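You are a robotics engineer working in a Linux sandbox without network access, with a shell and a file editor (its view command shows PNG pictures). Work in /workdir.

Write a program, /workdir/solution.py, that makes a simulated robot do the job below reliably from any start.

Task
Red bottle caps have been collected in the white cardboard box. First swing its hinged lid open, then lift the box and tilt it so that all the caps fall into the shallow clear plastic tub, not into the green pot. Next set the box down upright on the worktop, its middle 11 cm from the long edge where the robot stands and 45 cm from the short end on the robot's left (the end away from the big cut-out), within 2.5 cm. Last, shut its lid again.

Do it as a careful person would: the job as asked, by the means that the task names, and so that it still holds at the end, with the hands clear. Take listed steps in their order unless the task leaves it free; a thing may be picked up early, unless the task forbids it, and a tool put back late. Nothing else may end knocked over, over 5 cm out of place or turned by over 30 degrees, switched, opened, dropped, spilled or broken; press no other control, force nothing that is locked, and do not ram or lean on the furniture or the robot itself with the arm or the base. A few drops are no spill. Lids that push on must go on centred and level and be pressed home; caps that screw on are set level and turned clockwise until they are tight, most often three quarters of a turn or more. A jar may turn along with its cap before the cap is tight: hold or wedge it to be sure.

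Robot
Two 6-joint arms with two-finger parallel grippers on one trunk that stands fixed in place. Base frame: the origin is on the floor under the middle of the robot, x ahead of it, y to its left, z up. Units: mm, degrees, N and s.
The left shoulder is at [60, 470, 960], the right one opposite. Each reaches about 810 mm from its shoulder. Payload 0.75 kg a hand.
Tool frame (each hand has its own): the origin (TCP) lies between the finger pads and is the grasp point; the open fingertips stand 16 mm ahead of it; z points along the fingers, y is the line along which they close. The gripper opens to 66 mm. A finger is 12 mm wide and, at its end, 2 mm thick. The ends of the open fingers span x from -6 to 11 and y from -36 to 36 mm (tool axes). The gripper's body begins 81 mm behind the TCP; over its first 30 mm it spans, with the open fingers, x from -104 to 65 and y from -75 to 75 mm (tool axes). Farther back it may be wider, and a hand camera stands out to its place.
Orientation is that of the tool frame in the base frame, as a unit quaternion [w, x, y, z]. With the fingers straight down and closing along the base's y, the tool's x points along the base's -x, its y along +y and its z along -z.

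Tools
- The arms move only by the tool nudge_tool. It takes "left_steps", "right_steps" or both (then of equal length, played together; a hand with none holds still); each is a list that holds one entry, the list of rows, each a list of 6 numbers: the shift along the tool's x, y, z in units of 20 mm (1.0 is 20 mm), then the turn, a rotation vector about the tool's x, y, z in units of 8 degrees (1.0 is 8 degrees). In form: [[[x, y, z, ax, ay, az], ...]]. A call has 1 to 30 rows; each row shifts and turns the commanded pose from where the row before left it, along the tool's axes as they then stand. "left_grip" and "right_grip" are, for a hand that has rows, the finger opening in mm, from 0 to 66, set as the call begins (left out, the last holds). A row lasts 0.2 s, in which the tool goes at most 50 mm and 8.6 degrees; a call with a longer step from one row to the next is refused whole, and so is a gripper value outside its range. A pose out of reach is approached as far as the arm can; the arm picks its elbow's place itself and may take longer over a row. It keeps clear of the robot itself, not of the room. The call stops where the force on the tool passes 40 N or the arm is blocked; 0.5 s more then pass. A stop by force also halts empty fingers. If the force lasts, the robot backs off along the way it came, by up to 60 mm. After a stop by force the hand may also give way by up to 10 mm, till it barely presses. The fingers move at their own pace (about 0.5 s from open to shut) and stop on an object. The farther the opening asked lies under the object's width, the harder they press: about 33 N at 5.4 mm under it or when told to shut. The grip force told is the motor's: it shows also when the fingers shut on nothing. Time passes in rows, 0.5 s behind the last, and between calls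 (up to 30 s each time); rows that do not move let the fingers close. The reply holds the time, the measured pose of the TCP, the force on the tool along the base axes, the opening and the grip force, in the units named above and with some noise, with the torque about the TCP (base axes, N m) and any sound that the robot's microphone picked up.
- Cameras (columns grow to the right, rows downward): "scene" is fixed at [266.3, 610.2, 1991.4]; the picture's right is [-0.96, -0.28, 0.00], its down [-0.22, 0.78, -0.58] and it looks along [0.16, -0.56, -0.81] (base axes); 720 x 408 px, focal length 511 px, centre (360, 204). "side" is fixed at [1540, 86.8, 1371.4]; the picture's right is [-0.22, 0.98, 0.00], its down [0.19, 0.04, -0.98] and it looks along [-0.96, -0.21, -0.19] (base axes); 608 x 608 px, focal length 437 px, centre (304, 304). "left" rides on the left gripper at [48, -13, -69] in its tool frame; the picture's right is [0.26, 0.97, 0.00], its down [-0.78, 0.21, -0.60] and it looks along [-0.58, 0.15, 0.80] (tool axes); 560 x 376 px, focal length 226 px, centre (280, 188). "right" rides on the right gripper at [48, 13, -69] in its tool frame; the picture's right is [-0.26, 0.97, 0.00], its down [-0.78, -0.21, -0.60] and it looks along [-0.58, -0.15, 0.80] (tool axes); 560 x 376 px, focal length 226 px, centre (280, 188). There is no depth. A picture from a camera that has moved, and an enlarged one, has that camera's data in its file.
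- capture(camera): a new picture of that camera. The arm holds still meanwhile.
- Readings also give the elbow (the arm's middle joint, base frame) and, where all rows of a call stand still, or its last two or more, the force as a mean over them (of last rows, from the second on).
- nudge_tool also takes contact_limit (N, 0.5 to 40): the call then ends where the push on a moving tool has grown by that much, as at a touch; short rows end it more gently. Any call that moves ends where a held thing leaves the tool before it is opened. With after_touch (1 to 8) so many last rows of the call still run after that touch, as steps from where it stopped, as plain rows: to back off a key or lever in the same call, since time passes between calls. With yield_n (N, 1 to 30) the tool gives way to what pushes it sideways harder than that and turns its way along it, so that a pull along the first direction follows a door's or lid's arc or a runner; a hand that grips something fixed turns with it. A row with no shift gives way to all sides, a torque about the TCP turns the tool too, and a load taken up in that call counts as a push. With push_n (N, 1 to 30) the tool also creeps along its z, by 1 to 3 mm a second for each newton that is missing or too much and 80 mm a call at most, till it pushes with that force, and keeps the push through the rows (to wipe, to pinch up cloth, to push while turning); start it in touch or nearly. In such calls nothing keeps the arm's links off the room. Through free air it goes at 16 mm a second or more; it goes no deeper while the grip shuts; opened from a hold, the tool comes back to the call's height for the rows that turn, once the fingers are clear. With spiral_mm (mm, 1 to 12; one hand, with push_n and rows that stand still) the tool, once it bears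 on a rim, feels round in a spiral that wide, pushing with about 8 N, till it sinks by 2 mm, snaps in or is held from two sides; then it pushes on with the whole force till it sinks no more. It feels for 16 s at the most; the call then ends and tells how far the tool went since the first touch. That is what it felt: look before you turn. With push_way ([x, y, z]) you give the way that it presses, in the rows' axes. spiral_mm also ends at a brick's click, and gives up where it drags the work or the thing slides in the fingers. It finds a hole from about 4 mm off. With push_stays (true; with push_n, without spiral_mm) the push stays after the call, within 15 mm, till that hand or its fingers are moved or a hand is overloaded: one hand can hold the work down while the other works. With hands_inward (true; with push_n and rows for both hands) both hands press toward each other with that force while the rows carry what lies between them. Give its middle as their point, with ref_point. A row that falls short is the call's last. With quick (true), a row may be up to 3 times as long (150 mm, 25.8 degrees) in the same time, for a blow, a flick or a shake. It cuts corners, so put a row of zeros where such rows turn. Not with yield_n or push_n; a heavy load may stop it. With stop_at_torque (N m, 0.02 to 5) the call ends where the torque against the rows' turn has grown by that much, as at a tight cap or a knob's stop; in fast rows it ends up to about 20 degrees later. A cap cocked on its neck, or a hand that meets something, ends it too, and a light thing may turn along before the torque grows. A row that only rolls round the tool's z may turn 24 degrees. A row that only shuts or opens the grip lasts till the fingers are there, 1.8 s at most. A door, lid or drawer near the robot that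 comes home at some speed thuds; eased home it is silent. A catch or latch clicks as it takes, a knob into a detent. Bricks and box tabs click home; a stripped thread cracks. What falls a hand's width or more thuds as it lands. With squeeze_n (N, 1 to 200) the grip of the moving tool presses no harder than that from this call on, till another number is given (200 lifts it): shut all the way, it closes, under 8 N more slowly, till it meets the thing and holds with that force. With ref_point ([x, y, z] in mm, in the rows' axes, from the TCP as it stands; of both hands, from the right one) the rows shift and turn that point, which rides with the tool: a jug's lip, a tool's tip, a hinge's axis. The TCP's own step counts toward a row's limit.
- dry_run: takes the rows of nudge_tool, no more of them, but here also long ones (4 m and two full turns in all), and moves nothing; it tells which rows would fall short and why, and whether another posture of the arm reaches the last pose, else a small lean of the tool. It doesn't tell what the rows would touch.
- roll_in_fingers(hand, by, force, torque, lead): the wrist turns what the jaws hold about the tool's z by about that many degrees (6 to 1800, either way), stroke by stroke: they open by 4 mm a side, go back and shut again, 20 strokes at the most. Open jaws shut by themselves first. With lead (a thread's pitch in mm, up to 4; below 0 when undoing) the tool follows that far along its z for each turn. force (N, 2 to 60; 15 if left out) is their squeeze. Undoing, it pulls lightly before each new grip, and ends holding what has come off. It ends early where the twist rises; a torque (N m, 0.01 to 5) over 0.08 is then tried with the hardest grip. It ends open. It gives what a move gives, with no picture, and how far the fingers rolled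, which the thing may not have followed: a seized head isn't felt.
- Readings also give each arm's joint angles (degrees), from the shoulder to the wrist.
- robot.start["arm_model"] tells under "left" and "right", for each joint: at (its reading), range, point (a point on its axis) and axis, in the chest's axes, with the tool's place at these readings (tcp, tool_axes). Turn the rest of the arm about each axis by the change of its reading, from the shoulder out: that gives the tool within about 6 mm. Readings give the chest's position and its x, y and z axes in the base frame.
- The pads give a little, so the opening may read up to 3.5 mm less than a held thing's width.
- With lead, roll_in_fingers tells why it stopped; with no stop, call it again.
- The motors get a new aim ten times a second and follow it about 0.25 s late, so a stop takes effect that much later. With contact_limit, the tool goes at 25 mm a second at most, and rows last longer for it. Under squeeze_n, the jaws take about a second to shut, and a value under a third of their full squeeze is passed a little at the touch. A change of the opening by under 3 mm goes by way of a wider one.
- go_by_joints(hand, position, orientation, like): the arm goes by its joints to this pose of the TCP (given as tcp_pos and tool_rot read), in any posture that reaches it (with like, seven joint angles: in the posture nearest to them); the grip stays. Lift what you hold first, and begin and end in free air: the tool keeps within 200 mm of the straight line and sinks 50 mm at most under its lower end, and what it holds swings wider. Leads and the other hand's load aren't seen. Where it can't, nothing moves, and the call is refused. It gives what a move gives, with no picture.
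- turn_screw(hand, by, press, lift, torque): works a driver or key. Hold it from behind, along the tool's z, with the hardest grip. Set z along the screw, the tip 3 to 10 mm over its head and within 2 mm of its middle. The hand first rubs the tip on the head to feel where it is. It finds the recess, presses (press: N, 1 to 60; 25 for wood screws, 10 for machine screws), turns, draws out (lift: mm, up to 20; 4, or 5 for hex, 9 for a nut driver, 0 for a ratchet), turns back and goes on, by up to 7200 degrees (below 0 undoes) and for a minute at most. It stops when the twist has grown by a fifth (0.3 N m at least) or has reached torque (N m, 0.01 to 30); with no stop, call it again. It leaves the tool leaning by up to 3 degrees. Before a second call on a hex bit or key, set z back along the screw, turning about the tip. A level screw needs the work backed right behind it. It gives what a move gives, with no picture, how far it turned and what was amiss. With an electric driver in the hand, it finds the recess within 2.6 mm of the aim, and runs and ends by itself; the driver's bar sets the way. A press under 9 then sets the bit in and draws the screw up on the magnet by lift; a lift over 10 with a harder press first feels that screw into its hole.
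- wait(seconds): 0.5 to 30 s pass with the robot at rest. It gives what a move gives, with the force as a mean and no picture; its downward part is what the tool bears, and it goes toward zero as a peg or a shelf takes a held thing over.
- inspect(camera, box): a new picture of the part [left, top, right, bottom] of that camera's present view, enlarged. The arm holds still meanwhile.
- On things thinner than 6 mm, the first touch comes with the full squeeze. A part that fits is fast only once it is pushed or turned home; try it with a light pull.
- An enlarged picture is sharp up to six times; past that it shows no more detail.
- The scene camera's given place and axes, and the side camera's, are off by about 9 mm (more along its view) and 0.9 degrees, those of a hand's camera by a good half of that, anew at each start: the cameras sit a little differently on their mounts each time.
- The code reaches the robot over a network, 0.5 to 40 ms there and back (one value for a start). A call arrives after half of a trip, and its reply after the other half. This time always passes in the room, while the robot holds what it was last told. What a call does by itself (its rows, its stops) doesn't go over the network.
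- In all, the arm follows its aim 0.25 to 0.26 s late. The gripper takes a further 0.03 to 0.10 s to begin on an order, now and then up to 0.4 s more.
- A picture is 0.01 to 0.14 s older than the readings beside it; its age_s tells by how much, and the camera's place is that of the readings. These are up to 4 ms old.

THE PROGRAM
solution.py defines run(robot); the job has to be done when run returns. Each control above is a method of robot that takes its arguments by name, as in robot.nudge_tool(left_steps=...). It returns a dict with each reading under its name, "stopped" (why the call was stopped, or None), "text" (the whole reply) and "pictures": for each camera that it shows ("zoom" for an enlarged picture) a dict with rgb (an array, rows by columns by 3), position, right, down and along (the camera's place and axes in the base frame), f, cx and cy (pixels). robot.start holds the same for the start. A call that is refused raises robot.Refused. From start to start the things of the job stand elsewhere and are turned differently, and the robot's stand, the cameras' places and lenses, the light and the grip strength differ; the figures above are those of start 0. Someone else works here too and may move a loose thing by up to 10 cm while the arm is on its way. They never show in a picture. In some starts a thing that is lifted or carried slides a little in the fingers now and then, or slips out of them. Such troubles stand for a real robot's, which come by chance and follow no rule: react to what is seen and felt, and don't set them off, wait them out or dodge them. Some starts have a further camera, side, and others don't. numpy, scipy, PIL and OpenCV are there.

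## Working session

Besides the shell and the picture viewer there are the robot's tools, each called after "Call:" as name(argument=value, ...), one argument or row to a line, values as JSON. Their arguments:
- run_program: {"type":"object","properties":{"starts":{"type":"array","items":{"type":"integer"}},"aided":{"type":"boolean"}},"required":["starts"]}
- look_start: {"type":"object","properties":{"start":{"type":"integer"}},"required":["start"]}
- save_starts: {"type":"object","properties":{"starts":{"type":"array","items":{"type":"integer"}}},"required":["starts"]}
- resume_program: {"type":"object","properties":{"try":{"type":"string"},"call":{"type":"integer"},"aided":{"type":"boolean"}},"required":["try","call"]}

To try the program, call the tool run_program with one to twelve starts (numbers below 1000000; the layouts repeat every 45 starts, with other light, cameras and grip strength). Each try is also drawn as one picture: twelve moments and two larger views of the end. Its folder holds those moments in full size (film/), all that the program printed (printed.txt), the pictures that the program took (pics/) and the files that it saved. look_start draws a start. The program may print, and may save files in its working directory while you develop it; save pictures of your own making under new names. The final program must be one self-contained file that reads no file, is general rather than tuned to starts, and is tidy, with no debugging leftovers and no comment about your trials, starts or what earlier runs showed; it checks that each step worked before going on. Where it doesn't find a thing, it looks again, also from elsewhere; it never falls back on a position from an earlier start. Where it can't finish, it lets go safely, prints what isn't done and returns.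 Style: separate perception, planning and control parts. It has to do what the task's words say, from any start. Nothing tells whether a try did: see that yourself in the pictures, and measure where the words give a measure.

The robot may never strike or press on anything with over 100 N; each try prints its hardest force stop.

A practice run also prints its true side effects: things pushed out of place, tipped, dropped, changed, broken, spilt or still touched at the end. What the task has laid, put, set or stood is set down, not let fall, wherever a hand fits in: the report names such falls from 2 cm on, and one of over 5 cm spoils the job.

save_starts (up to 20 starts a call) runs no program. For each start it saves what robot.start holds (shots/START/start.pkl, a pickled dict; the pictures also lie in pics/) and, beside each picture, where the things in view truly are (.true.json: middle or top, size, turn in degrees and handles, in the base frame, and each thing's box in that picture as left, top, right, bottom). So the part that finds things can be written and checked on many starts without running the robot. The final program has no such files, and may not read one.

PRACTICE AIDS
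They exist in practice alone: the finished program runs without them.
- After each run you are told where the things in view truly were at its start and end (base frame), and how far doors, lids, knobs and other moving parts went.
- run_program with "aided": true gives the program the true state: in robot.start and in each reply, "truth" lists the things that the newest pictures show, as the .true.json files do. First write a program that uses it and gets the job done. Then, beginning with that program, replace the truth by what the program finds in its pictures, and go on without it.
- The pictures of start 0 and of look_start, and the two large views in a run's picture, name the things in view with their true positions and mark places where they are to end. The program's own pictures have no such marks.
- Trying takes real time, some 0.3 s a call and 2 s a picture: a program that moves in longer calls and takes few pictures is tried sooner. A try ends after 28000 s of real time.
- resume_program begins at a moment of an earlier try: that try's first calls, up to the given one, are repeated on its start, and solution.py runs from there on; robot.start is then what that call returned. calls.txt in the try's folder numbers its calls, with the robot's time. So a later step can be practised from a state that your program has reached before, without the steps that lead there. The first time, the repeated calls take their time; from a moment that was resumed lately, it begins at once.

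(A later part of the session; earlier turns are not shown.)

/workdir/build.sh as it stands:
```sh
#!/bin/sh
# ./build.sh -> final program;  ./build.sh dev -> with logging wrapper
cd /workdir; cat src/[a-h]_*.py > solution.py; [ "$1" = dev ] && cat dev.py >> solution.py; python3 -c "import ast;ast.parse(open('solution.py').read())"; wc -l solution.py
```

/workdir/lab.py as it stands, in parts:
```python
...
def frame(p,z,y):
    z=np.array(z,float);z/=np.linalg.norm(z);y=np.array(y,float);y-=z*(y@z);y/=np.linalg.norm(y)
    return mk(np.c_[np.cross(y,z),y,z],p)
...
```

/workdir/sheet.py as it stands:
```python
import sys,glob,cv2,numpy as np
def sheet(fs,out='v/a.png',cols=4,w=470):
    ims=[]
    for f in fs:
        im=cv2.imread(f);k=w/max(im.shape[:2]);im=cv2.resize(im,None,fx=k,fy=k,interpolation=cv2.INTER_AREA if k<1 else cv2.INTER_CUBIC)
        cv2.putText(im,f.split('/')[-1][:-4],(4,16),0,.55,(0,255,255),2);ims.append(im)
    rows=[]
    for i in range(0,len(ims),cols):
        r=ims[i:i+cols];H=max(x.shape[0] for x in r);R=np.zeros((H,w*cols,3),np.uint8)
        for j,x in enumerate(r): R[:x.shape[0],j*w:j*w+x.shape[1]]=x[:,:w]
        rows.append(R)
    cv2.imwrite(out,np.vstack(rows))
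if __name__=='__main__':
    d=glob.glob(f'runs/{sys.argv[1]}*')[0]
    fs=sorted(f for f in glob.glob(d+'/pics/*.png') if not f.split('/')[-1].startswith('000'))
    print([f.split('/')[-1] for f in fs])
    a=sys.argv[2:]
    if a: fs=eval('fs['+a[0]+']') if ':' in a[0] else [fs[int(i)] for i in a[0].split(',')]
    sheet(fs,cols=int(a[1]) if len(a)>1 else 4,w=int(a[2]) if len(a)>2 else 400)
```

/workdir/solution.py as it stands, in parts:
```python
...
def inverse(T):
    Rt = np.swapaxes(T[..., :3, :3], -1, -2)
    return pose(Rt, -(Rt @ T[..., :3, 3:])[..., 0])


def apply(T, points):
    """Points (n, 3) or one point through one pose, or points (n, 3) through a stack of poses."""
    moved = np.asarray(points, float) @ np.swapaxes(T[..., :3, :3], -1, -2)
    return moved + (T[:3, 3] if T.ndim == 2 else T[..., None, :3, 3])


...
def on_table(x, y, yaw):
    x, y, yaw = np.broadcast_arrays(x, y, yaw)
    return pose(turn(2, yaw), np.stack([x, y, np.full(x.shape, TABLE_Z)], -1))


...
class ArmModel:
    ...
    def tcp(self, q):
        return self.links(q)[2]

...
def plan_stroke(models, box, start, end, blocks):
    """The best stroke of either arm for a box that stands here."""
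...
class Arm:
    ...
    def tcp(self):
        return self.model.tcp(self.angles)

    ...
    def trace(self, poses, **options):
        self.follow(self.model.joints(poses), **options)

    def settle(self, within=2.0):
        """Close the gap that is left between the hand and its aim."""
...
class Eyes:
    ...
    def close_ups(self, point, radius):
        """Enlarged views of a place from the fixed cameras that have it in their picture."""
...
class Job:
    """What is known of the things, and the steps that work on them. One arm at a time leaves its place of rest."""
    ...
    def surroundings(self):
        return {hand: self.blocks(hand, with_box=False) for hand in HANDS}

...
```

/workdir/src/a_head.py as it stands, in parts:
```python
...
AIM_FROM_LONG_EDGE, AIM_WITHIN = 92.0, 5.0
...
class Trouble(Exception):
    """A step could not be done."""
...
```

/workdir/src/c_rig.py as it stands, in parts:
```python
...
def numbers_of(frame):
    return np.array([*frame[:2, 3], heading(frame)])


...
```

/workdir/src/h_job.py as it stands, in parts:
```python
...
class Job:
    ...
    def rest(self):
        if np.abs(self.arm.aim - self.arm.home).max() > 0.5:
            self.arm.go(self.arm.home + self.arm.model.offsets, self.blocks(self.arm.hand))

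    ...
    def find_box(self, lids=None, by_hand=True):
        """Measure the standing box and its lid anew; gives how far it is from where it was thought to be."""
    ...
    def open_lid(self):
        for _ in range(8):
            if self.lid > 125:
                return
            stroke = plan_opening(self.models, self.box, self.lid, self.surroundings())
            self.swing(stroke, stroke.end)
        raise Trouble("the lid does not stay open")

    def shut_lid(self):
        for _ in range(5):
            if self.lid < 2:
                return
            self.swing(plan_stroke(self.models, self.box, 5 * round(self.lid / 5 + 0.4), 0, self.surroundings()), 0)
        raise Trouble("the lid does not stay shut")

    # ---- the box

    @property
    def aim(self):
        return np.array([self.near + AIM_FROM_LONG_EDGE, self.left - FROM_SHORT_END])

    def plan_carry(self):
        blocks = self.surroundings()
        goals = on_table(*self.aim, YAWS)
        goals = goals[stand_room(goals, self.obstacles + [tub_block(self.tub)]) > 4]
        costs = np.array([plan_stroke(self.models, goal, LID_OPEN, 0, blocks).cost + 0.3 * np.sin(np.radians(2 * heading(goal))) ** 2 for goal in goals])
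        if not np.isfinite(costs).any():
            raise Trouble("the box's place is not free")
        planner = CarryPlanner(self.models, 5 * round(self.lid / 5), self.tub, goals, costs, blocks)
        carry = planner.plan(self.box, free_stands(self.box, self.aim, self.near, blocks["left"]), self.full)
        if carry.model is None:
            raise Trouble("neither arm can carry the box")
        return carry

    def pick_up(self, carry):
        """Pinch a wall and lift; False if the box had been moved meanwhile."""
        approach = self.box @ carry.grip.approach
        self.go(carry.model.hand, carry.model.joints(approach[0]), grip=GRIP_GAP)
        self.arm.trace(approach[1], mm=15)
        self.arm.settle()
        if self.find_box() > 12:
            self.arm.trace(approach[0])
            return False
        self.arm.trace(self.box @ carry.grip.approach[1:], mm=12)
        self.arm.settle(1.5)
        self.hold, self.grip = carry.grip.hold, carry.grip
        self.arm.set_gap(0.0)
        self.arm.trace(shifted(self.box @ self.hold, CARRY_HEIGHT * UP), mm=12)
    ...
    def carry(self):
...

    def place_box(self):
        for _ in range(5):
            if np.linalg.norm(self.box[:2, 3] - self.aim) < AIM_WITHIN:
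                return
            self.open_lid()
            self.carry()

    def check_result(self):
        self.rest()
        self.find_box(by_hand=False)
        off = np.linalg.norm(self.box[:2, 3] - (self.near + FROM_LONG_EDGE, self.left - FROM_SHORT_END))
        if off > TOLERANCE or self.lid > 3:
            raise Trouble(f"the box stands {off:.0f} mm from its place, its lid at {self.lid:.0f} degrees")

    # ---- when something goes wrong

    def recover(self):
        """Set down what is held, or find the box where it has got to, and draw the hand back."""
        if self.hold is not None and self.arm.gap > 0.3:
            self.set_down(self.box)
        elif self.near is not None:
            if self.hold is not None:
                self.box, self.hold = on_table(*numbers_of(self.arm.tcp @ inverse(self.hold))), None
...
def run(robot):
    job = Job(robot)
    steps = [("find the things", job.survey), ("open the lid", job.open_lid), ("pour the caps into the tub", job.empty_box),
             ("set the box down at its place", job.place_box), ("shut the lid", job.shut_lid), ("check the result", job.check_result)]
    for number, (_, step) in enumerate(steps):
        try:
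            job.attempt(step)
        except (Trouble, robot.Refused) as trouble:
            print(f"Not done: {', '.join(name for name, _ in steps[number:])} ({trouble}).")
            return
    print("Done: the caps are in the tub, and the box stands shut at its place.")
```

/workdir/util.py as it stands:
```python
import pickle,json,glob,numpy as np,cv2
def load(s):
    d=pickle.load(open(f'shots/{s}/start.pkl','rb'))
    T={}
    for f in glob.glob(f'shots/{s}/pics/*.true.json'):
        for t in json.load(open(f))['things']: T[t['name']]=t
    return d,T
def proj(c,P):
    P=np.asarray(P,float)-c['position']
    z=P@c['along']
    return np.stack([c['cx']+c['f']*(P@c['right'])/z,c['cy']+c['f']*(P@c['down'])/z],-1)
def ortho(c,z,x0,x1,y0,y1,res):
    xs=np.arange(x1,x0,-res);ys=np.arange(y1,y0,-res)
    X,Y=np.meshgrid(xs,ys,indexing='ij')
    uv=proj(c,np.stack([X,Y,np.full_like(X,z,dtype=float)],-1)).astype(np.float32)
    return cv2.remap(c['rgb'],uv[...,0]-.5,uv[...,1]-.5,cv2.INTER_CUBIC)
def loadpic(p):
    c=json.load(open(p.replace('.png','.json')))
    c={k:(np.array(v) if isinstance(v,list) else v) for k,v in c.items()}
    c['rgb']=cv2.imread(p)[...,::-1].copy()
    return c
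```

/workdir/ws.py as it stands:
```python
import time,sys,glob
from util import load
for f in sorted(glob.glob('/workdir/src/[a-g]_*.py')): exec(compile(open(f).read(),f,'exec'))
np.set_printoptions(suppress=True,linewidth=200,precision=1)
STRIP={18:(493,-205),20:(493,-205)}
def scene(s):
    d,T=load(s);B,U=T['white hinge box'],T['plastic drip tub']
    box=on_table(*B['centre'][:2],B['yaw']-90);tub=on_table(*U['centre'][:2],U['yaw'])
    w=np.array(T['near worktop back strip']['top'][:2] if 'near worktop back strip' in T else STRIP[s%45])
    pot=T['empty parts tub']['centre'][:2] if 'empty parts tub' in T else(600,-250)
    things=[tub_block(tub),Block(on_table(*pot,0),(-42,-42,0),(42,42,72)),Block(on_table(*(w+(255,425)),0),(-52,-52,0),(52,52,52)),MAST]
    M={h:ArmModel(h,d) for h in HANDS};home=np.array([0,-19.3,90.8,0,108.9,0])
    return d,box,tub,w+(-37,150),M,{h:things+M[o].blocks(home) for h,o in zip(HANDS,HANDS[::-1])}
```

```bash
cd /workdir && for s in 3 5; do grep -v '^ *\. ' runs/017_start$s/log.txt | cut -c1-220 | grep -v held; done; sed -n '116,126p' runs/017_start1/calls.txt; python3 sheet.py 017_start1 -9: 3 500 >/dev/null
```

```text
> survey call 0 t 0
  > first_sight call 0 t 0
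  = [[397.2 -32.   -0.2] [358.5 149.   -2.3]]
  > first_sight call 40 t 69.0
  = [[397.2 -32.   -0.2] [358.5 149.   -2.3]]
  box [ 430.3  -21.  -180. ] tub [379.2 161.7  -2.3] near 272.7 left 299.7 | TRUE [420.0, -21.0, 969.0] yaw -180 tilt 0 lid -0.0 tub [369.0, 161.0]
   {'scene': array([  2.5,   0.5, -22.9,  -0.7,   0.1,   0.1]), 'right': array([ 3.1, -2.9, -2. , -0. ,  0.1,  0.2,  1.2,  0.3, -0.5, -2.8, -3. ,  6.7]), 'left': array([-1.5, -1.3, -8.7, -0.3, -0. ,  0. ,  0. ,  0.4, -0.
> open_lid call 44 t 74.1
  > swing call 44 t 74.1 ('right', 0.17, 142)
    box [ 430.2  -21.  -179.8] lid 0.0 moved 0.4 off [ 65.5 129.3] | TRUE [420.0, -21.0, 969.0] yaw -180 tilt 0 lid -0.0 tub [369.0, 161.0] [50] 1s
    box [ 440.4  -21.1 -179.7] lid 136.0 moved 10.3 off [ 75.6 129.2] | TRUE [430.0, -21.0, 969.0] yaw -180 tilt 0 lid 136.2 tub [369.0, 161.0] [60] 2s
> open_lid call 60 t 100.1
> pick_up call 60 t 100.1 ('left', 1.15, array([ 58., 230.,  20.]), array([ 364.7, -150.3,  165. ]), array([-15., -74.,  76.]), array([-77.,   0., -64.]))
  box [ 440.5  -21.  -179.8] lid 136.0 moved 0.3 off [ 75.7 129.4] | TRUE [430.0, -21.0, 969.0] yaw -180 tilt 0 lid 136.2 tub [369.0, 161.0] [69] 1s
> tip_out call 78 t 124.9
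  tub [379.2 161.7  -2.3] moved 0.0 | TRUE [430.0, -19.0, 1013.0] yaw -180 tilt 0 lid 136.5 tub [369.0, 161.0] [80]
  tub [379.2 161.7  -2.3] moved 0.0 | TRUE [444.0, 216.0, 1105.0] yaw -152 tilt 75 lid 136.6 tub [369.0, 161.0] [86]
      !! 88 nudge_tool None ['heard: thud']
> set_down call 93 t 140.5
  > release call 105 t 150.9
    box [ 365.  -150.8  165.1] lid 139.0 moved 0.7 off [ 0.2 -0.4] | TRUE [354.0, -151.0, 969.0] yaw 165 tilt 0 lid 139.2 tub [367.0, 161.0] [110] 1s
> caps_left call 110 t 154.3
= False
> shut_lid call 114 t 156.9
  > swing call 114 t 156.9 ('right', 0.15, 0)
    box [ 364.7 -151.2  165.2] lid 139.0 moved 0.6 off [ 0.  -0.9] | TRUE [354.0, -151.0, 969.0] yaw 165 tilt 0 lid 139.2 tub [367.0, 161.0] [121] 1s
      !! 126 nudge_tool None ['heard: thud']
    box [374.6 -88.5 166. ] lid 0.0 moved 65.0 off [ 9.8 61.8] | TRUE [364.0, -88.0, 969.0] yaw 166 tilt 0 lid -0.0 tub [367.0, 161.0] [133] 4s
> check_result call 133 t 181.8
  box [374.6 -88.5 166. ] lid 0.0 moved 0.0 off [ 9.8 61.8] | TRUE [364.0, -88.0, 969.0] yaw 166 tilt 0 lid -0.0 tub [367.0, 161.0] [136] 1s
  X check_result: Trouble the box stands 62 mm from its place, its lid at 0 degrees
Not done: check the result (the box stands 62 mm from its place, its lid at 0 degrees).
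END calls 136 t 189.0 cpu 26 [('brush wash bottle cap', [372.0, 160.0, 932.0])]
> survey call 0 t 0
  > first_sight call 0 t 0
  = [[ 574.3 -236.2   -1.5] [ 385.6  -21.4  121.9]]
  > first_sight call 39 t 62.5
  = [[ 574.3 -236.2   -1.4] [ 385.6  -21.4  121.9]]
  box [ 568.  -199.9 -179.8] tub [381.1   4.  121.9] near 264.1 left 200.5 | TRUE [569.0, -200.0, 969.0] yaw -180 tilt 0 lid -0.0 tub [384.0, 4.0]
   {'scene': array([  3.8, -11.1,   2.3,  -1.1,  -0.5,  -0.8]), 'right': array([  0.2,  -0.1, -14.9,   0.1,   0.2,   0. ,   1. ,  -0.1,   0.3,  -2.5,  -0.4,  -6.4]), 'left': array([ 4.8,  2.8,  4.9, -0. ,  0.2,  0. ,  0.
> open_lid call 43 t 66.6
  > swing call 43 t 66.6 ('right', 0.18, 142)
    box [ 568.  -200.  -179.9] lid 0.0 moved 0.1 off [211.9  49.5] | TRUE [569.0, -200.0, 969.0] yaw -180 tilt 0 lid -0.0 tub [384.0, 4.0] [49] 1s
    box [ 577.2 -199.6 -180. ] lid 142.0 moved 9.4 off [221.1  49.9] | TRUE [578.0, -200.0, 969.0] yaw -180 tilt 0 lid 141.4 tub [384.0, 4.0] [56] 2s
> open_lid call 56 t 89.1
> pick_up call 56 t 89.1 ('right', 0.74, array([-58., 160.,  20.]), array([ 356.1, -249.5, -180. ]), array([-45.,  74.,  76.]), array([-50.,   0., -87.]))
  box [ 577.4 -199.9 -179.8] lid 142.0 moved 0.6 off [221.3  49.6] | TRUE [578.0, -200.0, 969.0] yaw -180 tilt 0 lid 141.4 tub [384.0, 4.0] [61] 1s
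> tip_out call 69 t 108.4
  tub [381.1   4.  121.9] moved 0.0 | TRUE [576.0, -199.0, 1015.0] yaw -180 tilt 1 lid 141.7 tub [384.0, 4.0] [71]
  tub [381.1   4.  121.9] moved 0.0 | TRUE [480.0, -6.0, 1100.0] yaw -178 tilt 78 lid 144.1 tub [384.0, 4.0] [77]
> set_down call 84 t 124.6
  > release call 96 t 135.6
    box [ 355.9 -251.  -179.6] lid 144.0 moved 2.2 off [-0.2 -1.4] | TRUE [357.0, -250.0, 969.0] yaw -180 tilt 0 lid 144.2 tub [381.0, 3.0] [101] 1s
> caps_left call 101 t 138.4
= False
> shut_lid call 111 t 143.5
  > swing call 111 t 143.5 ('right', 0.16, 0)
    box [ 355.9 -250.9 -179.6] lid 144.0 moved 0.1 off [-0.2 -1.4] | TRUE [357.0, -250.0, 969.0] yaw -180 tilt 0 lid 144.2 tub [381.0, 3.0] [119] 1s
      !! 122 nudge_tool None ['heard: thud']
    box [ 356.6 -249.9 -179.1] lid 0.0 moved 2.0 off [ 0.5 -0.4] | TRUE [358.0, -249.0, 969.0] yaw -179 tilt 0 lid -0.0 tub [381.0, 3.0] [126] 2s
> check_result call 126 t 162.8
  box [ 356.4 -249.6 -179.3] lid 1.0 moved 0.8 off [ 0.3 -0.1] | TRUE [358.0, -249.0, 969.0] yaw -179 tilt 0 lid -0.0 tub [381.0, 3.0] [129] 1s
Done: the caps are in the tub, and the box stands shut at its place.
END calls 129 t 168.6 cpu 24 [('brush wash bottle cap', [360.0, 42.0, 932.0])]
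116 161.2 s inspect
117 161.2 s inspect
118 161.2 s capture
119 163.4 s nudge_tool
120 167.3 s nudge_tool
121 171.0 s nudge_tool
122 172.2 s nudge_tool
123 172.2 s inspect
124 172.2 s inspect
125 172.3 s capture
126 174.1 s inspect
```

View /workdir/runs/017_start1/film.png

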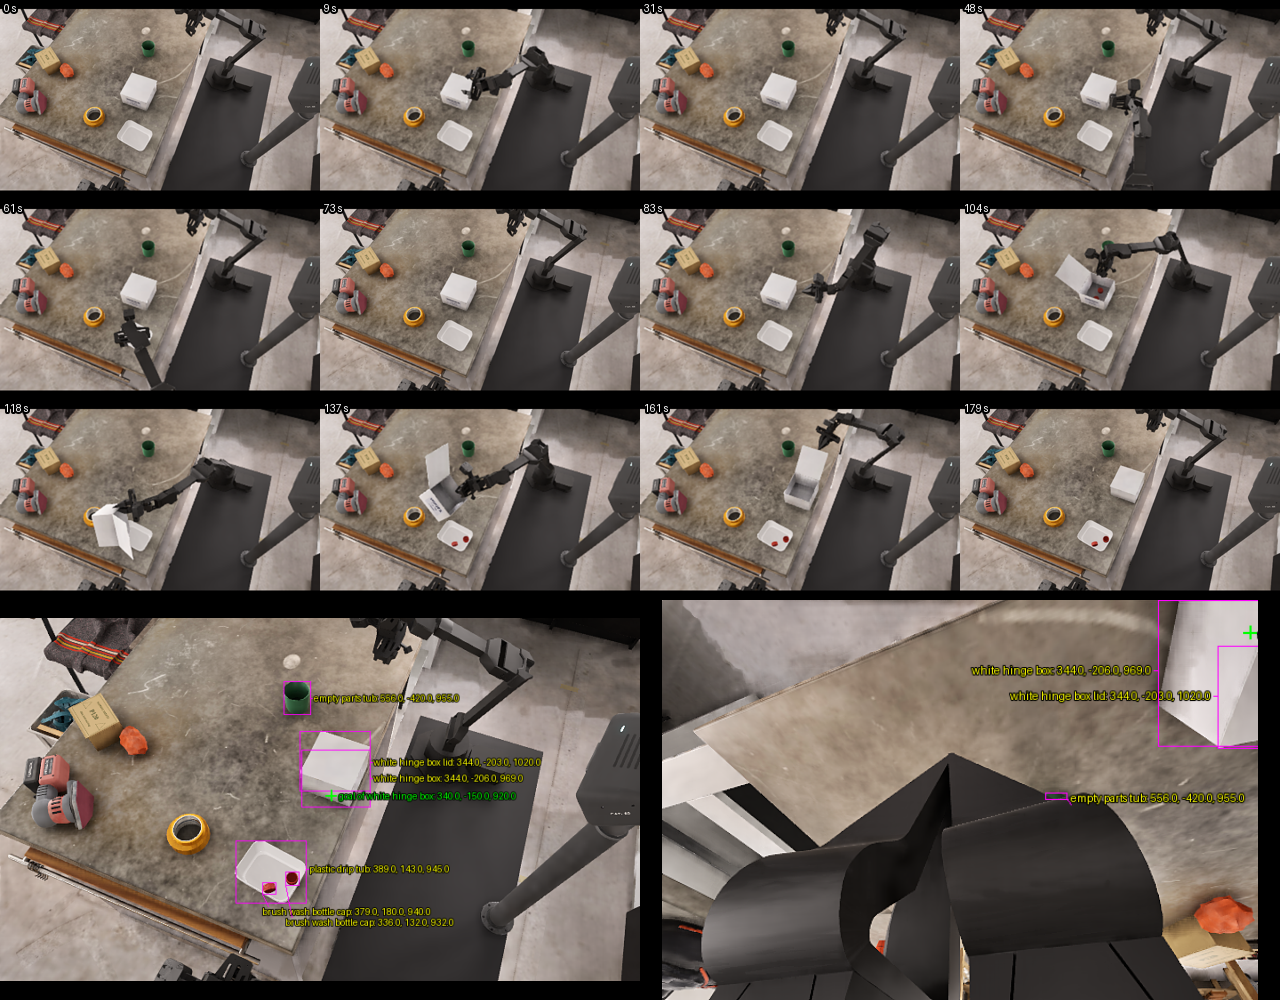

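```bash
cd /workdir && cat > mkresume.py <<'E'
"""python3 mkresume.py TRY body.py -> solution.py that rebuilds the job from that try's state and runs body(job, robot)"""
import sys,pickle,base64,glob,zlib
t=sys.argv[1];s=int(t.split('start')[1])%45
st=pickle.load(open(f'runs/{t}/state.pkl','rb'));d=pickle.load(open(f'shots/{s}/start.pkl','rb'))
st['arm_model']=d['arm_model']
blob=base64.b64encode(zlib.compress(pickle.dumps(st))).decode()
src=''.join(open(f).read() for f in sorted(glob.glob('src/[a-h]_*.py')))
src+=f'''
import pickle,base64,zlib
def run(robot):
    st=pickle.loads(zlib.decompress(base64.b64decode("{blob}")))
    start=dict(robot.wait(seconds=0.5),arm_model=st['arm_model'])
    start['pictures']={{c:robot.capture(camera=c)['pictures'][c] for c in st['errors']}}
    robot.start=start
    job=Job(robot);job.eyes.rig.errors=st['errors'];job.near,job.left,job.tub,job.box=st['near'],st['left'],st['tub'],st['box']
    for h,a in job.arms.items():
        a.model.offsets=st['errors'][h][6:];home=np.array([0,-19.3,90.8,0,108.9,0])
        if np.abs(a.home-home).max()>3: job.arm=a
        a.home=home
    body(job,robot)
'''+open(sys.argv[2]).read()+open('dev.py').read()
open('solution.py','w').write(src)
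E
cat > b1.py <<'E'
def body(job,robot):
    job.box,job.lid=on_table(360.3,-149.1,89.9),137.0
    S=plan_stroke(job.models,job.box,140,0,job.surroundings());A=job.arm
    L=inverse(job.box)@S.poses;print(A.tcp[:3,3],S.poses[1][:3,3])
    A.trace(S.poses[1]);A.settle()
    for P,l in zip(S.poses[2:],L[2:]):
        A.trace(P,mm=11,degrees=4,free=False)
        job.eyes.close_ups(apply(job.box,(0,0,90)),230);b=robot.T['white hinge box']
        print('tip',apply(l,(2.5,0,15)),'z',l[:3,2]*100,'err',(A.tcp-P)[:3,3],b['centre'],b['yaw'],b.get('tilt'),robot.T['white hinge box lid']['now'])
E
python3 mkresume.py 017_start1 b1.py
```

```text
(no output)
```

Call:
resume_program(
  try="017_start1",
  call=118,
  aided=true,
)

```text
start 1: the program ran to its end; ended at 186 s after 56 calls; force stops 0; side effects: none; picture: runs/018_start1/film.png
truly, at the start (base frame, mm): white hinge box lid middle [473.0, -100.0, 1020.0], turned to -0.0 degrees (shut 0.0, open 150.0); white hinge box middle [476.0, -100.0, 969.0], turned -90.0 degrees; plastic drip tub middle [391.0, 143.0, 945.0], turned 173.0 degrees; near worktop back strip top [393.0, -305.0, 920.0], turned 90.0 degrees; empty parts tub middle [556.0, -420.0, 955.0], turned 90.0 degrees
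truly, at the end (base frame, mm): white hinge box lid middle [344.0, -203.0, 1020.0], turned to -0.0 degrees (shut 0.0, open 150.0); white hinge box middle [344.0, -206.0, 969.0], turned 179.0 degrees; plastic drip tub middle [389.0, 143.0, 945.0], turned 172.0 degrees; brush wash bottle cap middle [379.0, 180.0, 940.0], turned -142.0 degrees; brush wash bottle cap middle [336.0, 132.0, 932.0], turned 60.0 degrees; empty parts tub middle [556.0, -420.0, 955.0], turned 90.0 degrees; masking tape roll middle [647.0, 117.0, 957.0], turned 175.0 degrees; masking tape roll middle [650.0, 120.0, 934.0], turned 121.0 degrees
truly, parts that move: white hinge box lid turns from 0 (shut) to 150 (open) degrees: -0 at the start, -0 to 138 on the way, -0 at the end; pull-out oak board slides from 0 (shut) to 300 (open) mm: 0 at the start, 0 to 0 on the way, 0 at the end
tip [ 19.3   8.2 192.6] z [ 68.3 -18.3 -70.7] err [ 2.5 -0.8 -4. ] [344.0, -206.0, 969.0] 179.0 0 -0.0
```

```bash
cd /workdir && cut -c1-200 runs/018_start1/log.txt; python3 sheet.py 018 6::4 4 400
```

```text
[ 349.1 -381.5 1100.8] [ 348.6 -381.7 1101.4]
tip [-190.4   -0.   157. ] z [ 86.6 -23.2 -44.4] err [ 1.  -1.8  0.5] [357.0, -148.0, 969.0] 179.0 0 137.3
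tip [-177.5   -0.   172.3] z [ 86.6 -23.2 -44.4] err [ 2.5 -1.5  0.2] [357.0, -148.0, 969.0] 179.0 0 137.3
tip [-161.   -0.  191.] z [ 85.5 -22.9 -46.4] err [ 2.8 -1.6  0.5] [357.0, -148.0, 969.0] 179.0 0 129.5
tip [-134.     0.   210.4] z [ 83.9 -22.5 -49.5] err [ 2.9 -1.6  0.6] [357.0, -148.0, 969.0] 179.0 0 114.7
tip [-102.5   -0.   222.1] z [ 82.2 -22.  -52.5] err [ 3.7 -1.2 -0.6] [357.0, -148.0, 969.0] 179.0 0 99.7
tip [-68.9  -0.  224.9] z [ 80.4 -21.5 -55.4] err [ 3.1 -1.   0.1] [357.0, -148.0, 969.0] 179.0 0 84.4
tip [-35.5  -0.  218.7] z [ 78.5 -21.  -58.3] err [ 4.4 -1.5 -1.3] [357.0, -148.0, 969.0] 179.0 0 69.3
tip [ -5.   -0.  203.6] z [ 76.5 -20.5 -61.1] err [ 4.1 -2.2 -0.2] [357.0, -148.0, 969.0] 179.0 0 54.5
tip [ 16.   -0.  185.7] z [ 74.6 -20.  -63.5] err [ 4.8 -2.6 -0.2] [357.0, -148.0, 969.0] 179.0 0 41.4
tip [ 31.4  -0.  165.8] z [ 72.9 -19.5 -65.6] err [ 4.9 -1.9 -0.3] [357.0, -148.0, 969.0] 179.0 0 25.6
      !! 39 nudge_tool None ['heard: thud']
tip [ 40.9  -0.  147. ] z [ 71.4 -19.1 -67.3] err [ 4.8 -2.3 -1.1] [357.0, -148.0, 969.0] 179.0 0 -0.0
tip [ 46.7   0.  128.9] z [ 70.  -18.8 -68.9] err [ 5.  -1.9 -1.6] [357.0, -148.0, 969.0] 179.0 0 -0.0
tip [ 49.    0.  116.3] z [ 69.1 -18.5 -69.9] err [ 4.8 -1.8 -1.3] [345.0, -201.0, 969.0] 179.0 0 -0.0
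tip [ 50.   -0.  105.7] z [ 68.3 -18.3 -70.7] err [ 4.5 -1.5 -2.3] [344.0, -206.0, 969.0] 179.0 0 -0.0
tip [ 50.   -0.  130.7] z [ 68.3 -18.3 -70.7] err [ 3.4 -1.4 -5.7] [344.0, -206.0, 969.0] 179.0 0 -0.0
tip [ 19.3   8.2 192.6] z [ 68.3 -18.3 -70.7] err [ 2.5 -0.8 -4. ] [344.0, -206.0, 969.0] 179.0 0 -0.0
END calls 56 t 185.5 cpu 2 [('brush wash bottle cap', [336.0, 132.0, 932.0])]
['140_right.png', '142_scene.png', '143_right.png', '144_left.png', '145_side.png', '150_zoom.png', '151_zoom.png', '153_zoom.png', '154_zoom.png', '156_zoom.png', '157_zoom.png', '159_zoom.png', '160_zoom.png', '163_zoom.png', '164_zoom.png', '166_zoom.png', '167_zoom.png', '169_zoom.png', '170_zoom.png', '172_zoom.png', '173_zoom.png', '175_zoom.png', '176_zoom.png', '178_zoom.png', '179_zoom.png', '181_zoom.png', '182_zoom.png', '184_zoom.png', '185_zoom.png', '188_zoom.png', '189_zoom.png', '191_zoom.png', '192_zoom.png', '194_zoom.png', '195_zoom.png', '197_zoom.png', '198_zoom.png']
```

View /workdir/v/a.png

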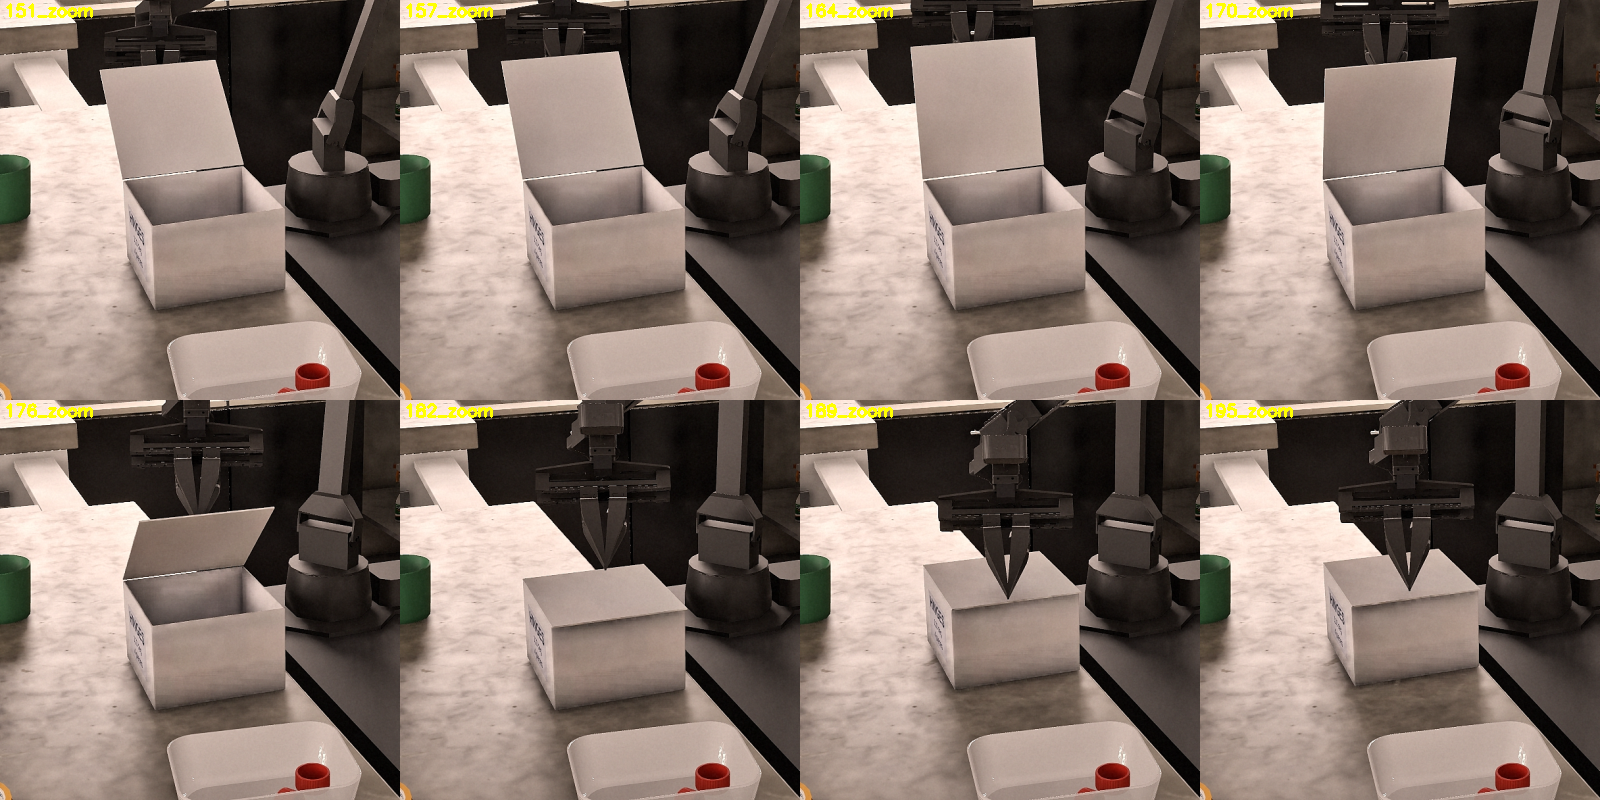

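```bash
cd /workdir
python3 - <<'E'
from ws import *
for s in (0,8,10,12,13,14,18,20,28,32,34,42,43):
    d,box,tub,goal,M,BL=scene(s);print(s,numbers_of(box),'tub',numbers_of(tub),'goal',goal,'pot',BL['left'][1].frame[:2,3],'tape',BL['left'][2].frame[:2,3])
import cv2
ims=[]
for s in (10,18,43,42):
    d,T=load(s);ims.append(d['pictures']['scene']['rgb'])
cv2.imwrite('v/a.png',np.vstack([np.hstack(ims[:2]),np.hstack(ims[2:])])[...,::-1])
E
```

```text
0 [550.  -5.  91.] tub [543. 251.   8.] goal [506.  -5.] pot [ 650. -318.] tape [798. 270.]
8 [544.  28. -90.] tub [ 403.  253. -118.] goal [406.  -5.] pot [ 601. -270.] tape [698. 270.]
10 [ 574. -145.   90.] tub [462.  46.  62.] goal [ 406. -205.] pot [ 697. -470.] tape [698.  70.]
12 [487. -87.   0.] tub [417. 130. -76.] goal [ 356. -155.] pot [ 562. -420.] tape [648. 120.]
13 [557. -56.  90.] tub [459. 206. 114.] goal [456. -55.] pot [ 600. -388.] tape [748. 220.]
14 [525. -92. -91.] tub [ 396.  161. -170.] goal [ 406. -105.] pot [ 550. -454.] tape [698. 170.]
18 [ 464. -158.   -1.] tub [438. 234.  67.] goal [456 -55] pot [ 600. -380.] tape [748. 220.]
20 [ 520. -150. -180.] tub [426. 188.  12.] goal [456 -55] pot [ 600. -470.] tape [748. 220.]
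28 [ 518. -114.   90.] tub [577. 185. 177.] goal [ 556. -155.] pot [ 662. -420.] tape [848. 120.]
32 [360.  72.   0.] tub [459. 285. -20.] goal [356.  -5.] pot [ 470. -270.] tape [648. 270.]
34 [475. -91.  90.] tub [412. 149.  45.] goal [ 356. -155.] pot [ 542. -420.] tape [648. 120.]
42 [503. -39.   0.] tub [469. 280. -97.] goal [ 406. -105.] pot [ 585. -370.] tape [698. 170.]
43 [501.  76.   0.] tub [ 535.  284. -130.] goal [456.  45.] pot [ 600. -250.] tape [748. 320.]
```

View /workdir/v/a.png

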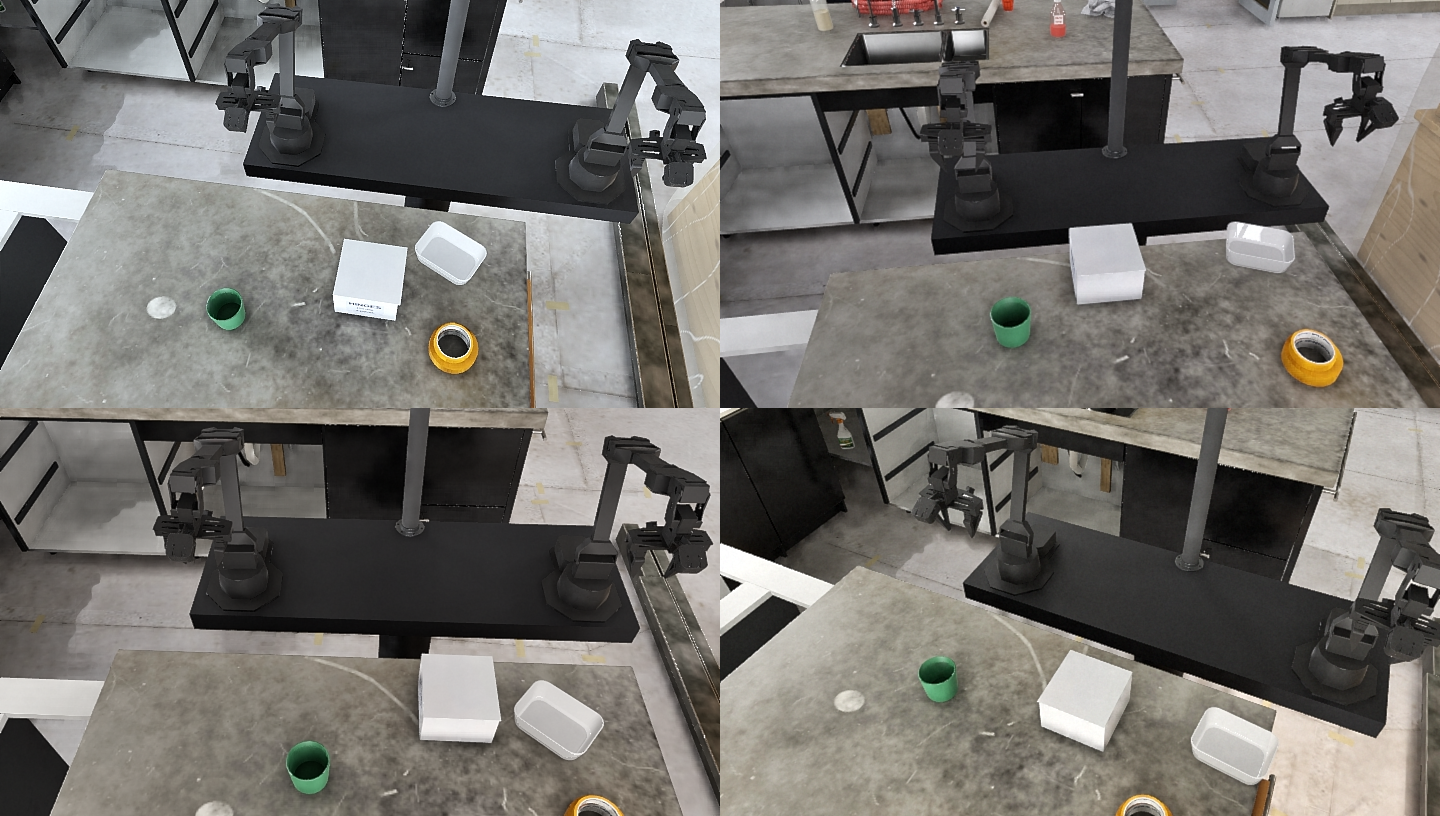

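```bash
cd /workdir && python3 - <<'E'
s=open('src/h_job.py').read()
a=s.index('    def place_box');b=s.index('    # ---- when something goes wrong')
s=s[:a]+'''    @property
    def off_aim(self):
        return np.linalg.norm(self.box[:2, 3] - self.aim)

    def place_box(self):
        for _ in range(5):
            if self.off_aim < AIM_WITHIN:
                return
            self.open_lid()
            self.carry()

    def finish(self):
        """Shut the lid and draw back. A box that has left its place meanwhile is opened, put back and shut again."""
        for _ in range(4):
            self.shut_lid()
            self.rest()
            self.find_box(by_hand=False)
            if self.off_aim < AIM_WITHIN + 1.5 and self.lid < 3:
                return
            self.place_box()
        raise Trouble("the box does not stay shut at its place")

'''+s[b:]
s=s.replace('("shut the lid", job.shut_lid), ("check the result", job.check_result)]','("shut the lid", job.finish)]')
open('src/h_job.py','w').write(s)
s=open('dev.py').read().replace('check_result','finish place_box');open('dev.py','w').write(s)
E
cat > lg.sh <<'E'
#!/bin/sh
# short view of logs: ./lg.sh 019 [start]
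for d in /workdir/runs/$1_start${2:-*}; do echo "=== ${d##*/}"; grep -v '^ *\. \|held \|first_sight\|= \[\[\|{.scene\|> release\|> open_lid\|> set_down\|> caps_left\|^ *tub .*moved 0.0\|> survey\|> place_box\|> shut_lid\|heard: thud' $d/log.txt | sed 's/array//g; s/  */ /g; s/, 969.0\]/]/; s/ tilt 0 / /; s/ tub \[[^]]*\] \[/ [/; s/ [0-9]*s$//; s/\.0\b//g' | awk '!(/^ box/ && /moved [01]([. ])/ && prev ~ /^ *> (swing|pick_up)/){print} {prev=$0}' | cut -c1-190; done
E
chmod +x lg.sh; ./build.sh dev
```

```text
1648 solution.py
```

Call:
run_program(
  starts=[0,8,12,13,28,32,42,43],
  aided=true,
)

```text
start 0: the program ran to its end; ended at 205 s after 163 calls; force stops 0; side effects: none; picture: runs/019_start0/film.png
truly, at the start (base frame, mm): white hinge box lid middle [550.0, -2.0, 1020.0], turned to -0.0 degrees (shut 0.0, open 150.0); white hinge box middle [550.0, -5.0, 969.0], turned -179.0 degrees; plastic drip tub middle [543.0, 251.0, 945.0], turned 8.0 degrees; near worktop back strip top [543.0, -155.0, 920.0], turned 90.0 degrees; empty parts tub middle [650.0, -318.0, 955.0], turned 90.0 degrees
truly, at the end (base frame, mm): white hinge box lid middle [511.0, 0.0, 1020.0], turned to -0.0 degrees (shut 0.0, open 150.0); white hinge box middle [511.0, -3.0, 969.0], turned -179.0 degrees; plastic drip tub middle [543.0, 251.0, 945.0], turned 8.0 degrees; brush wash bottle cap middle [595.0, 273.0, 940.0], turned -50.0 degrees; brush wash bottle cap middle [540.0, 240.0, 932.0], turned -123.0 degrees; near worktop back strip top [543.0, -155.0, 920.0], turned 90.0 degrees; empty parts tub middle [650.0, -318.0, 955.0], turned 90.0 degrees
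truly, parts that move: white hinge box lid turns from 0 (shut) to 150 (open) degrees: -0 at the start, -0 to 140.8 on the way, -0 at the end; pull-out oak board slides from 0 (shut) to 300 (open) mm: 0 at the start, 0 to 0 on the way, 0 at the end
Done: the caps are in the tub, and the box stands shut at its place.

start 8: the program ran to its end; ended at 207 s after 144 calls; force stops 0; side effects: hinge box tipped; hinge box is still touched; picture: runs/019_start8/film.png
truly, at the start (base frame, mm): white hinge box lid middle [544.0, 25.0, 1020.0], turned to -0.0 degrees (shut 0.0, open 150.0); white hinge box middle [544.0, 28.0, 969.0], turned 0.0 degrees; plastic drip tub middle [403.0, 253.0, 945.0], turned -118.0 degrees; near worktop back strip top [443.0, -155.0, 920.0], turned 90.0 degrees; empty parts tub middle [601.0, -270.0, 955.0], turned 90.0 degrees
truly, at the end (base frame, mm): white hinge box lid middle [462.0, 162.0, 1210.0], turned to 148.4 degrees (shut 0.0, open 150.0); white hinge box middle [484.0, 277.0, 1088.0], turned -93.0 degrees; plastic drip tub middle [402.0, 253.0, 945.0], turned -118.0 degrees; brush wash bottle cap middle [350.0, 220.0, 948.0], turned 121.0 degrees; near worktop back strip top [443.0, -155.0, 920.0], turned 90.0 degrees; masking tape roll middle [697.0, 267.0, 957.0], turned 175.0 degrees; masking tape roll middle [700.0, 270.0, 934.0], turned 121.0 degrees; empty parts tub middle [601.0, -270.0, 955.0], turned 90.0 degrees
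truly, parts that move: white hinge box lid turns from 0 (shut) to 150 (open) degrees: -0 at the start, -0 to 150 on the way, 148.4 at the end
ValueError: cannot convert float NaN to integer

start 12: the program ran to its end; ended at 173 s after 127 calls; force stops 0; side effects: none; picture: runs/019_start12/film.png
truly, at the start (base frame, mm): white hinge box lid middle [490.0, -87.0, 1020.0], turned to -0.0 degrees (shut 0.0, open 150.0); white hinge box middle [487.0, -87.0, 969.0], turned 90.0 degrees; plastic drip tub middle [417.0, 130.0, 945.0], turned -76.0 degrees; near worktop back strip top [393.0, -305.0, 920.0], turned 90.0 degrees; empty parts tub middle [562.0, -420.0, 955.0], turned 90.0 degrees
truly, at the end (base frame, mm): white hinge box lid middle [355.0, -149.0, 1020.0], turned to -0.0 degrees (shut 0.0, open 150.0); white hinge box middle [355.0, -152.0, 969.0], turned -179.0 degrees; plastic drip tub middle [420.0, 126.0, 945.0], turned -74.0 degrees; brush wash bottle cap middle [446.0, 111.0, 932.0], turned -29.0 degrees; brush wash bottle cap middle [421.0, 133.0, 940.0], turned 6.0 degrees; near worktop back strip top [393.0, -305.0, 920.0], turned 90.0 degrees; empty parts tub middle [562.0, -420.0, 955.0], turned 90.0 degrees
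truly, parts that move: white hinge box lid turns from 0 (shut) to 150 (open) degrees: -0 at the start, -0 to 135.6 on the way, -0 at the end; pull-out oak board slides from 0 (shut) to 300 (open) mm: 0 at the start, 0 to 0 on the way, 0 at the end
Done: the caps are in the tub, and the box stands shut at its place.

start 13: the program ran to its end; ended at 268 s after 217 calls; force stops 0; side effects: none; picture: runs/019_start13/film.png
truly, at the start (base frame, mm): white hinge box lid middle [557.0, -53.0, 1020.0], turned to -0.0 degrees (shut 0.0, open 150.0); white hinge box middle [557.0, -56.0, 969.0], turned 180.0 degrees; plastic drip tub middle [459.0, 206.0, 945.0], turned 114.0 degrees; near worktop back strip top [493.0, -205.0, 920.0], turned 90.0 degrees; empty parts tub middle [600.0, -388.0, 955.0], turned 90.0 degrees
truly, at the end (base frame, mm): white hinge box lid middle [458.0, -45.0, 1020.0], turned to -0.0 degrees (shut 0.0, open 150.0); white hinge box middle [458.0, -48.0, 969.0], turned 180.0 degrees; plastic drip tub middle [463.0, 207.0, 945.0], turned 113.0 degrees; brush wash bottle cap middle [464.0, 173.0, 932.0], turned 163.0 degrees; brush wash bottle cap middle [511.0, 181.0, 932.0], turned -165.0 degrees; near worktop back strip top [493.0, -205.0, 920.0], turned 90.0 degrees; empty parts tub middle [600.0, -388.0, 955.0], turned 90.0 degrees
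truly, parts that move: white hinge box lid turns from 0 (shut) to 150 (open) degrees: -0 at the start, -0 to 150 on the way, -0 at the end; pull-out oak board slides from 0 (shut) to 300 (open) mm: 0 at the start, 0 to 0 on the way, 0 at the end
Done: the caps are in the tub, and the box stands shut at its place.

start 28: the program ran to its end; ended at 201 s after 173 calls; force stops 0; side effects: hinge box is still touched; picture: runs/019_start28/film.png
truly, at the start (base frame, mm): white hinge box lid middle [518.0, -111.0, 1020.0], turned to -0.0 degrees (shut 0.0, open 150.0); white hinge box middle [518.0, -114.0, 969.0], turned 180.0 degrees; plastic drip tub middle [577.0, 185.0, 945.0], turned 177.0 degrees; near worktop back strip top [593.0, -305.0, 920.0], turned 90.0 degrees; empty parts tub middle [662.0, -420.0, 955.0], turned 90.0 degrees
truly, at the end (base frame, mm): white hinge box lid middle [527.0, -261.0, 1099.0], turned to 150.0 degrees (shut 0.0, open 150.0); white hinge box middle [521.0, -117.0, 1012.0], turned -178.0 degrees; plastic drip tub middle [577.0, 185.0, 945.0], turned 177.0 degrees; brush wash bottle cap middle [491.0, -119.0, 976.0], turned 1.0 degrees; brush wash bottle cap middle [550.0, -118.0, 975.0], turned 2.0 degrees; near worktop back strip top [593.0, -305.0, 920.0], turned 90.0 degrees; masking tape roll middle [847.0, 117.0, 957.0], turned 175.0 degrees; masking tape roll middle [850.0, 120.0, 934.0], turned 121.0 degrees; empty parts tub middle [662.0, -420.0, 955.0], turned 90.0 degrees
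truly, parts that move: white hinge box lid turns from 0 (shut) to 150 (open) degrees: -0 at the start, -0 to 150 on the way, 150 at the end
Not done: pour the caps into the tub, set the box down at its place, shut the lid (there is no free way for the box).

start 32: the program ran to its end; ended at 186 s after 133 calls; force stops 0; side effects: none; picture: runs/019_start32/film.png
truly, at the start (base frame, mm): white hinge box lid middle [363.0, 72.0, 1020.0], turned to -0.0 degrees (shut 0.0, open 150.0); white hinge box middle [360.0, 72.0, 969.0], turned 90.0 degrees; plastic drip tub middle [459.0, 285.0, 945.0], turned -20.0 degrees; near worktop back strip top [393.0, -155.0, 920.0], turned 90.0 degrees; empty parts tub middle [470.0, -270.0, 955.0], turned 90.0 degrees; masking tape roll middle [647.0, 267.0, 957.0], turned 175.0 degrees
truly, at the end (base frame, mm): white hinge box lid middle [356.0, -3.0, 1020.0], turned to -0.0 degrees (shut 0.0, open 150.0); white hinge box middle [353.0, -3.0, 969.0], turned 91.0 degrees; plastic drip tub middle [458.0, 287.0, 945.0], turned -20.0 degrees; brush wash bottle cap middle [502.0, 287.0, 932.0], turned -42.0 degrees; brush wash bottle cap middle [430.0, 330.0, 932.0], turned -50.0 degrees; near worktop back strip top [393.0, -155.0, 920.0], turned 90.0 degrees; empty parts tub middle [470.0, -270.0, 955.0], turned 90.0 degrees
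truly, parts that move: white hinge box lid turns from 0 (shut) to 150 (open) degrees: -0 at the start, -0 to 138 on the way, -0 at the end; pull-out oak board slides from 0 (shut) to 300 (open) mm: 0 at the start, 0 to 0 on the way, 0 at the end
Done: the caps are in the tub, and the box stands shut at its place.

start 42: the program ran to its end; ended at 209 s after 171 calls; force stops 0; side effects: none; picture: runs/019_start42/film.png
truly, at the start (base frame, mm): white hinge box lid middle [506.0, -39.0, 1020.0], turned to -0.0 degrees (shut 0.0, open 150.0); white hinge box middle [503.0, -39.0, 969.0], turned 90.0 degrees; plastic drip tub middle [469.0, 280.0, 945.0], turned -97.0 degrees; near worktop back strip top [443.0, -255.0, 920.0], turned 90.0 degrees; empty parts tub middle [585.0, -370.0, 955.0], turned 90.0 degrees
truly, at the end (base frame, mm): white hinge box lid middle [410.0, -97.0, 1020.0], turned to -0.0 degrees (shut 0.0, open 150.0); white hinge box middle [410.0, -100.0, 969.0], turned 165.0 degrees; plastic drip tub middle [471.0, 281.0, 945.0], turned -98.0 degrees; brush wash bottle cap middle [471.0, 303.0, 932.0], turned 47.0 degrees; brush wash bottle cap middle [501.0, 239.0, 940.0], turned 164.0 degrees; near worktop back strip top [443.0, -255.0, 920.0], turned 90.0 degrees; empty parts tub middle [585.0, -370.0, 955.0], turned 90.0 degrees
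truly, parts that move: white hinge box lid turns from 0 (shut) to 150 (open) degrees: -0 at the start, -0 to 137.7 on the way, -0 at the end; pull-out oak board slides from 0 (shut) to 300 (open) mm: 0 at the start, 0 to 0 on the way, 0 at the end
Done: the caps are in the tub, and the box stands shut at its place.

start 43: the program ran to its end; ended at 182 s after 134 calls; force stops 0; side effects: none; picture: runs/019_start43/film.png
truly, at the start (base frame, mm): white hinge box lid middle [504.0, 76.0, 1020.0], turned to -0.0 degrees (shut 0.0, open 150.0); white hinge box middle [501.0, 76.0, 969.0], turned 90.0 degrees; plastic drip tub middle [535.0, 284.0, 945.0], turned -130.0 degrees; near worktop back strip top [493.0, -105.0, 920.0], turned 90.0 degrees
truly, at the end (base frame, mm): white hinge box lid middle [461.0, 48.0, 1020.0], turned to -0.0 degrees (shut 0.0, open 150.0); white hinge box middle [458.0, 48.0, 969.0], turned 89.0 degrees; plastic drip tub middle [535.0, 284.0, 945.0], turned -130.0 degrees; brush wash bottle cap middle [520.0, 320.0, 940.0], turned 145.0 degrees; brush wash bottle cap middle [560.0, 269.0, 932.0], turned -157.0 degrees; near worktop back strip top [493.0, -105.0, 920.0], turned 90.0 degrees
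truly, parts that move: white hinge box lid turns from 0 (shut) to 150 (open) degrees: -0 at the start, -0 to 135.5 on the way, -0 at the end
Done: the caps are in the tub, and the box stands shut at its place.
```

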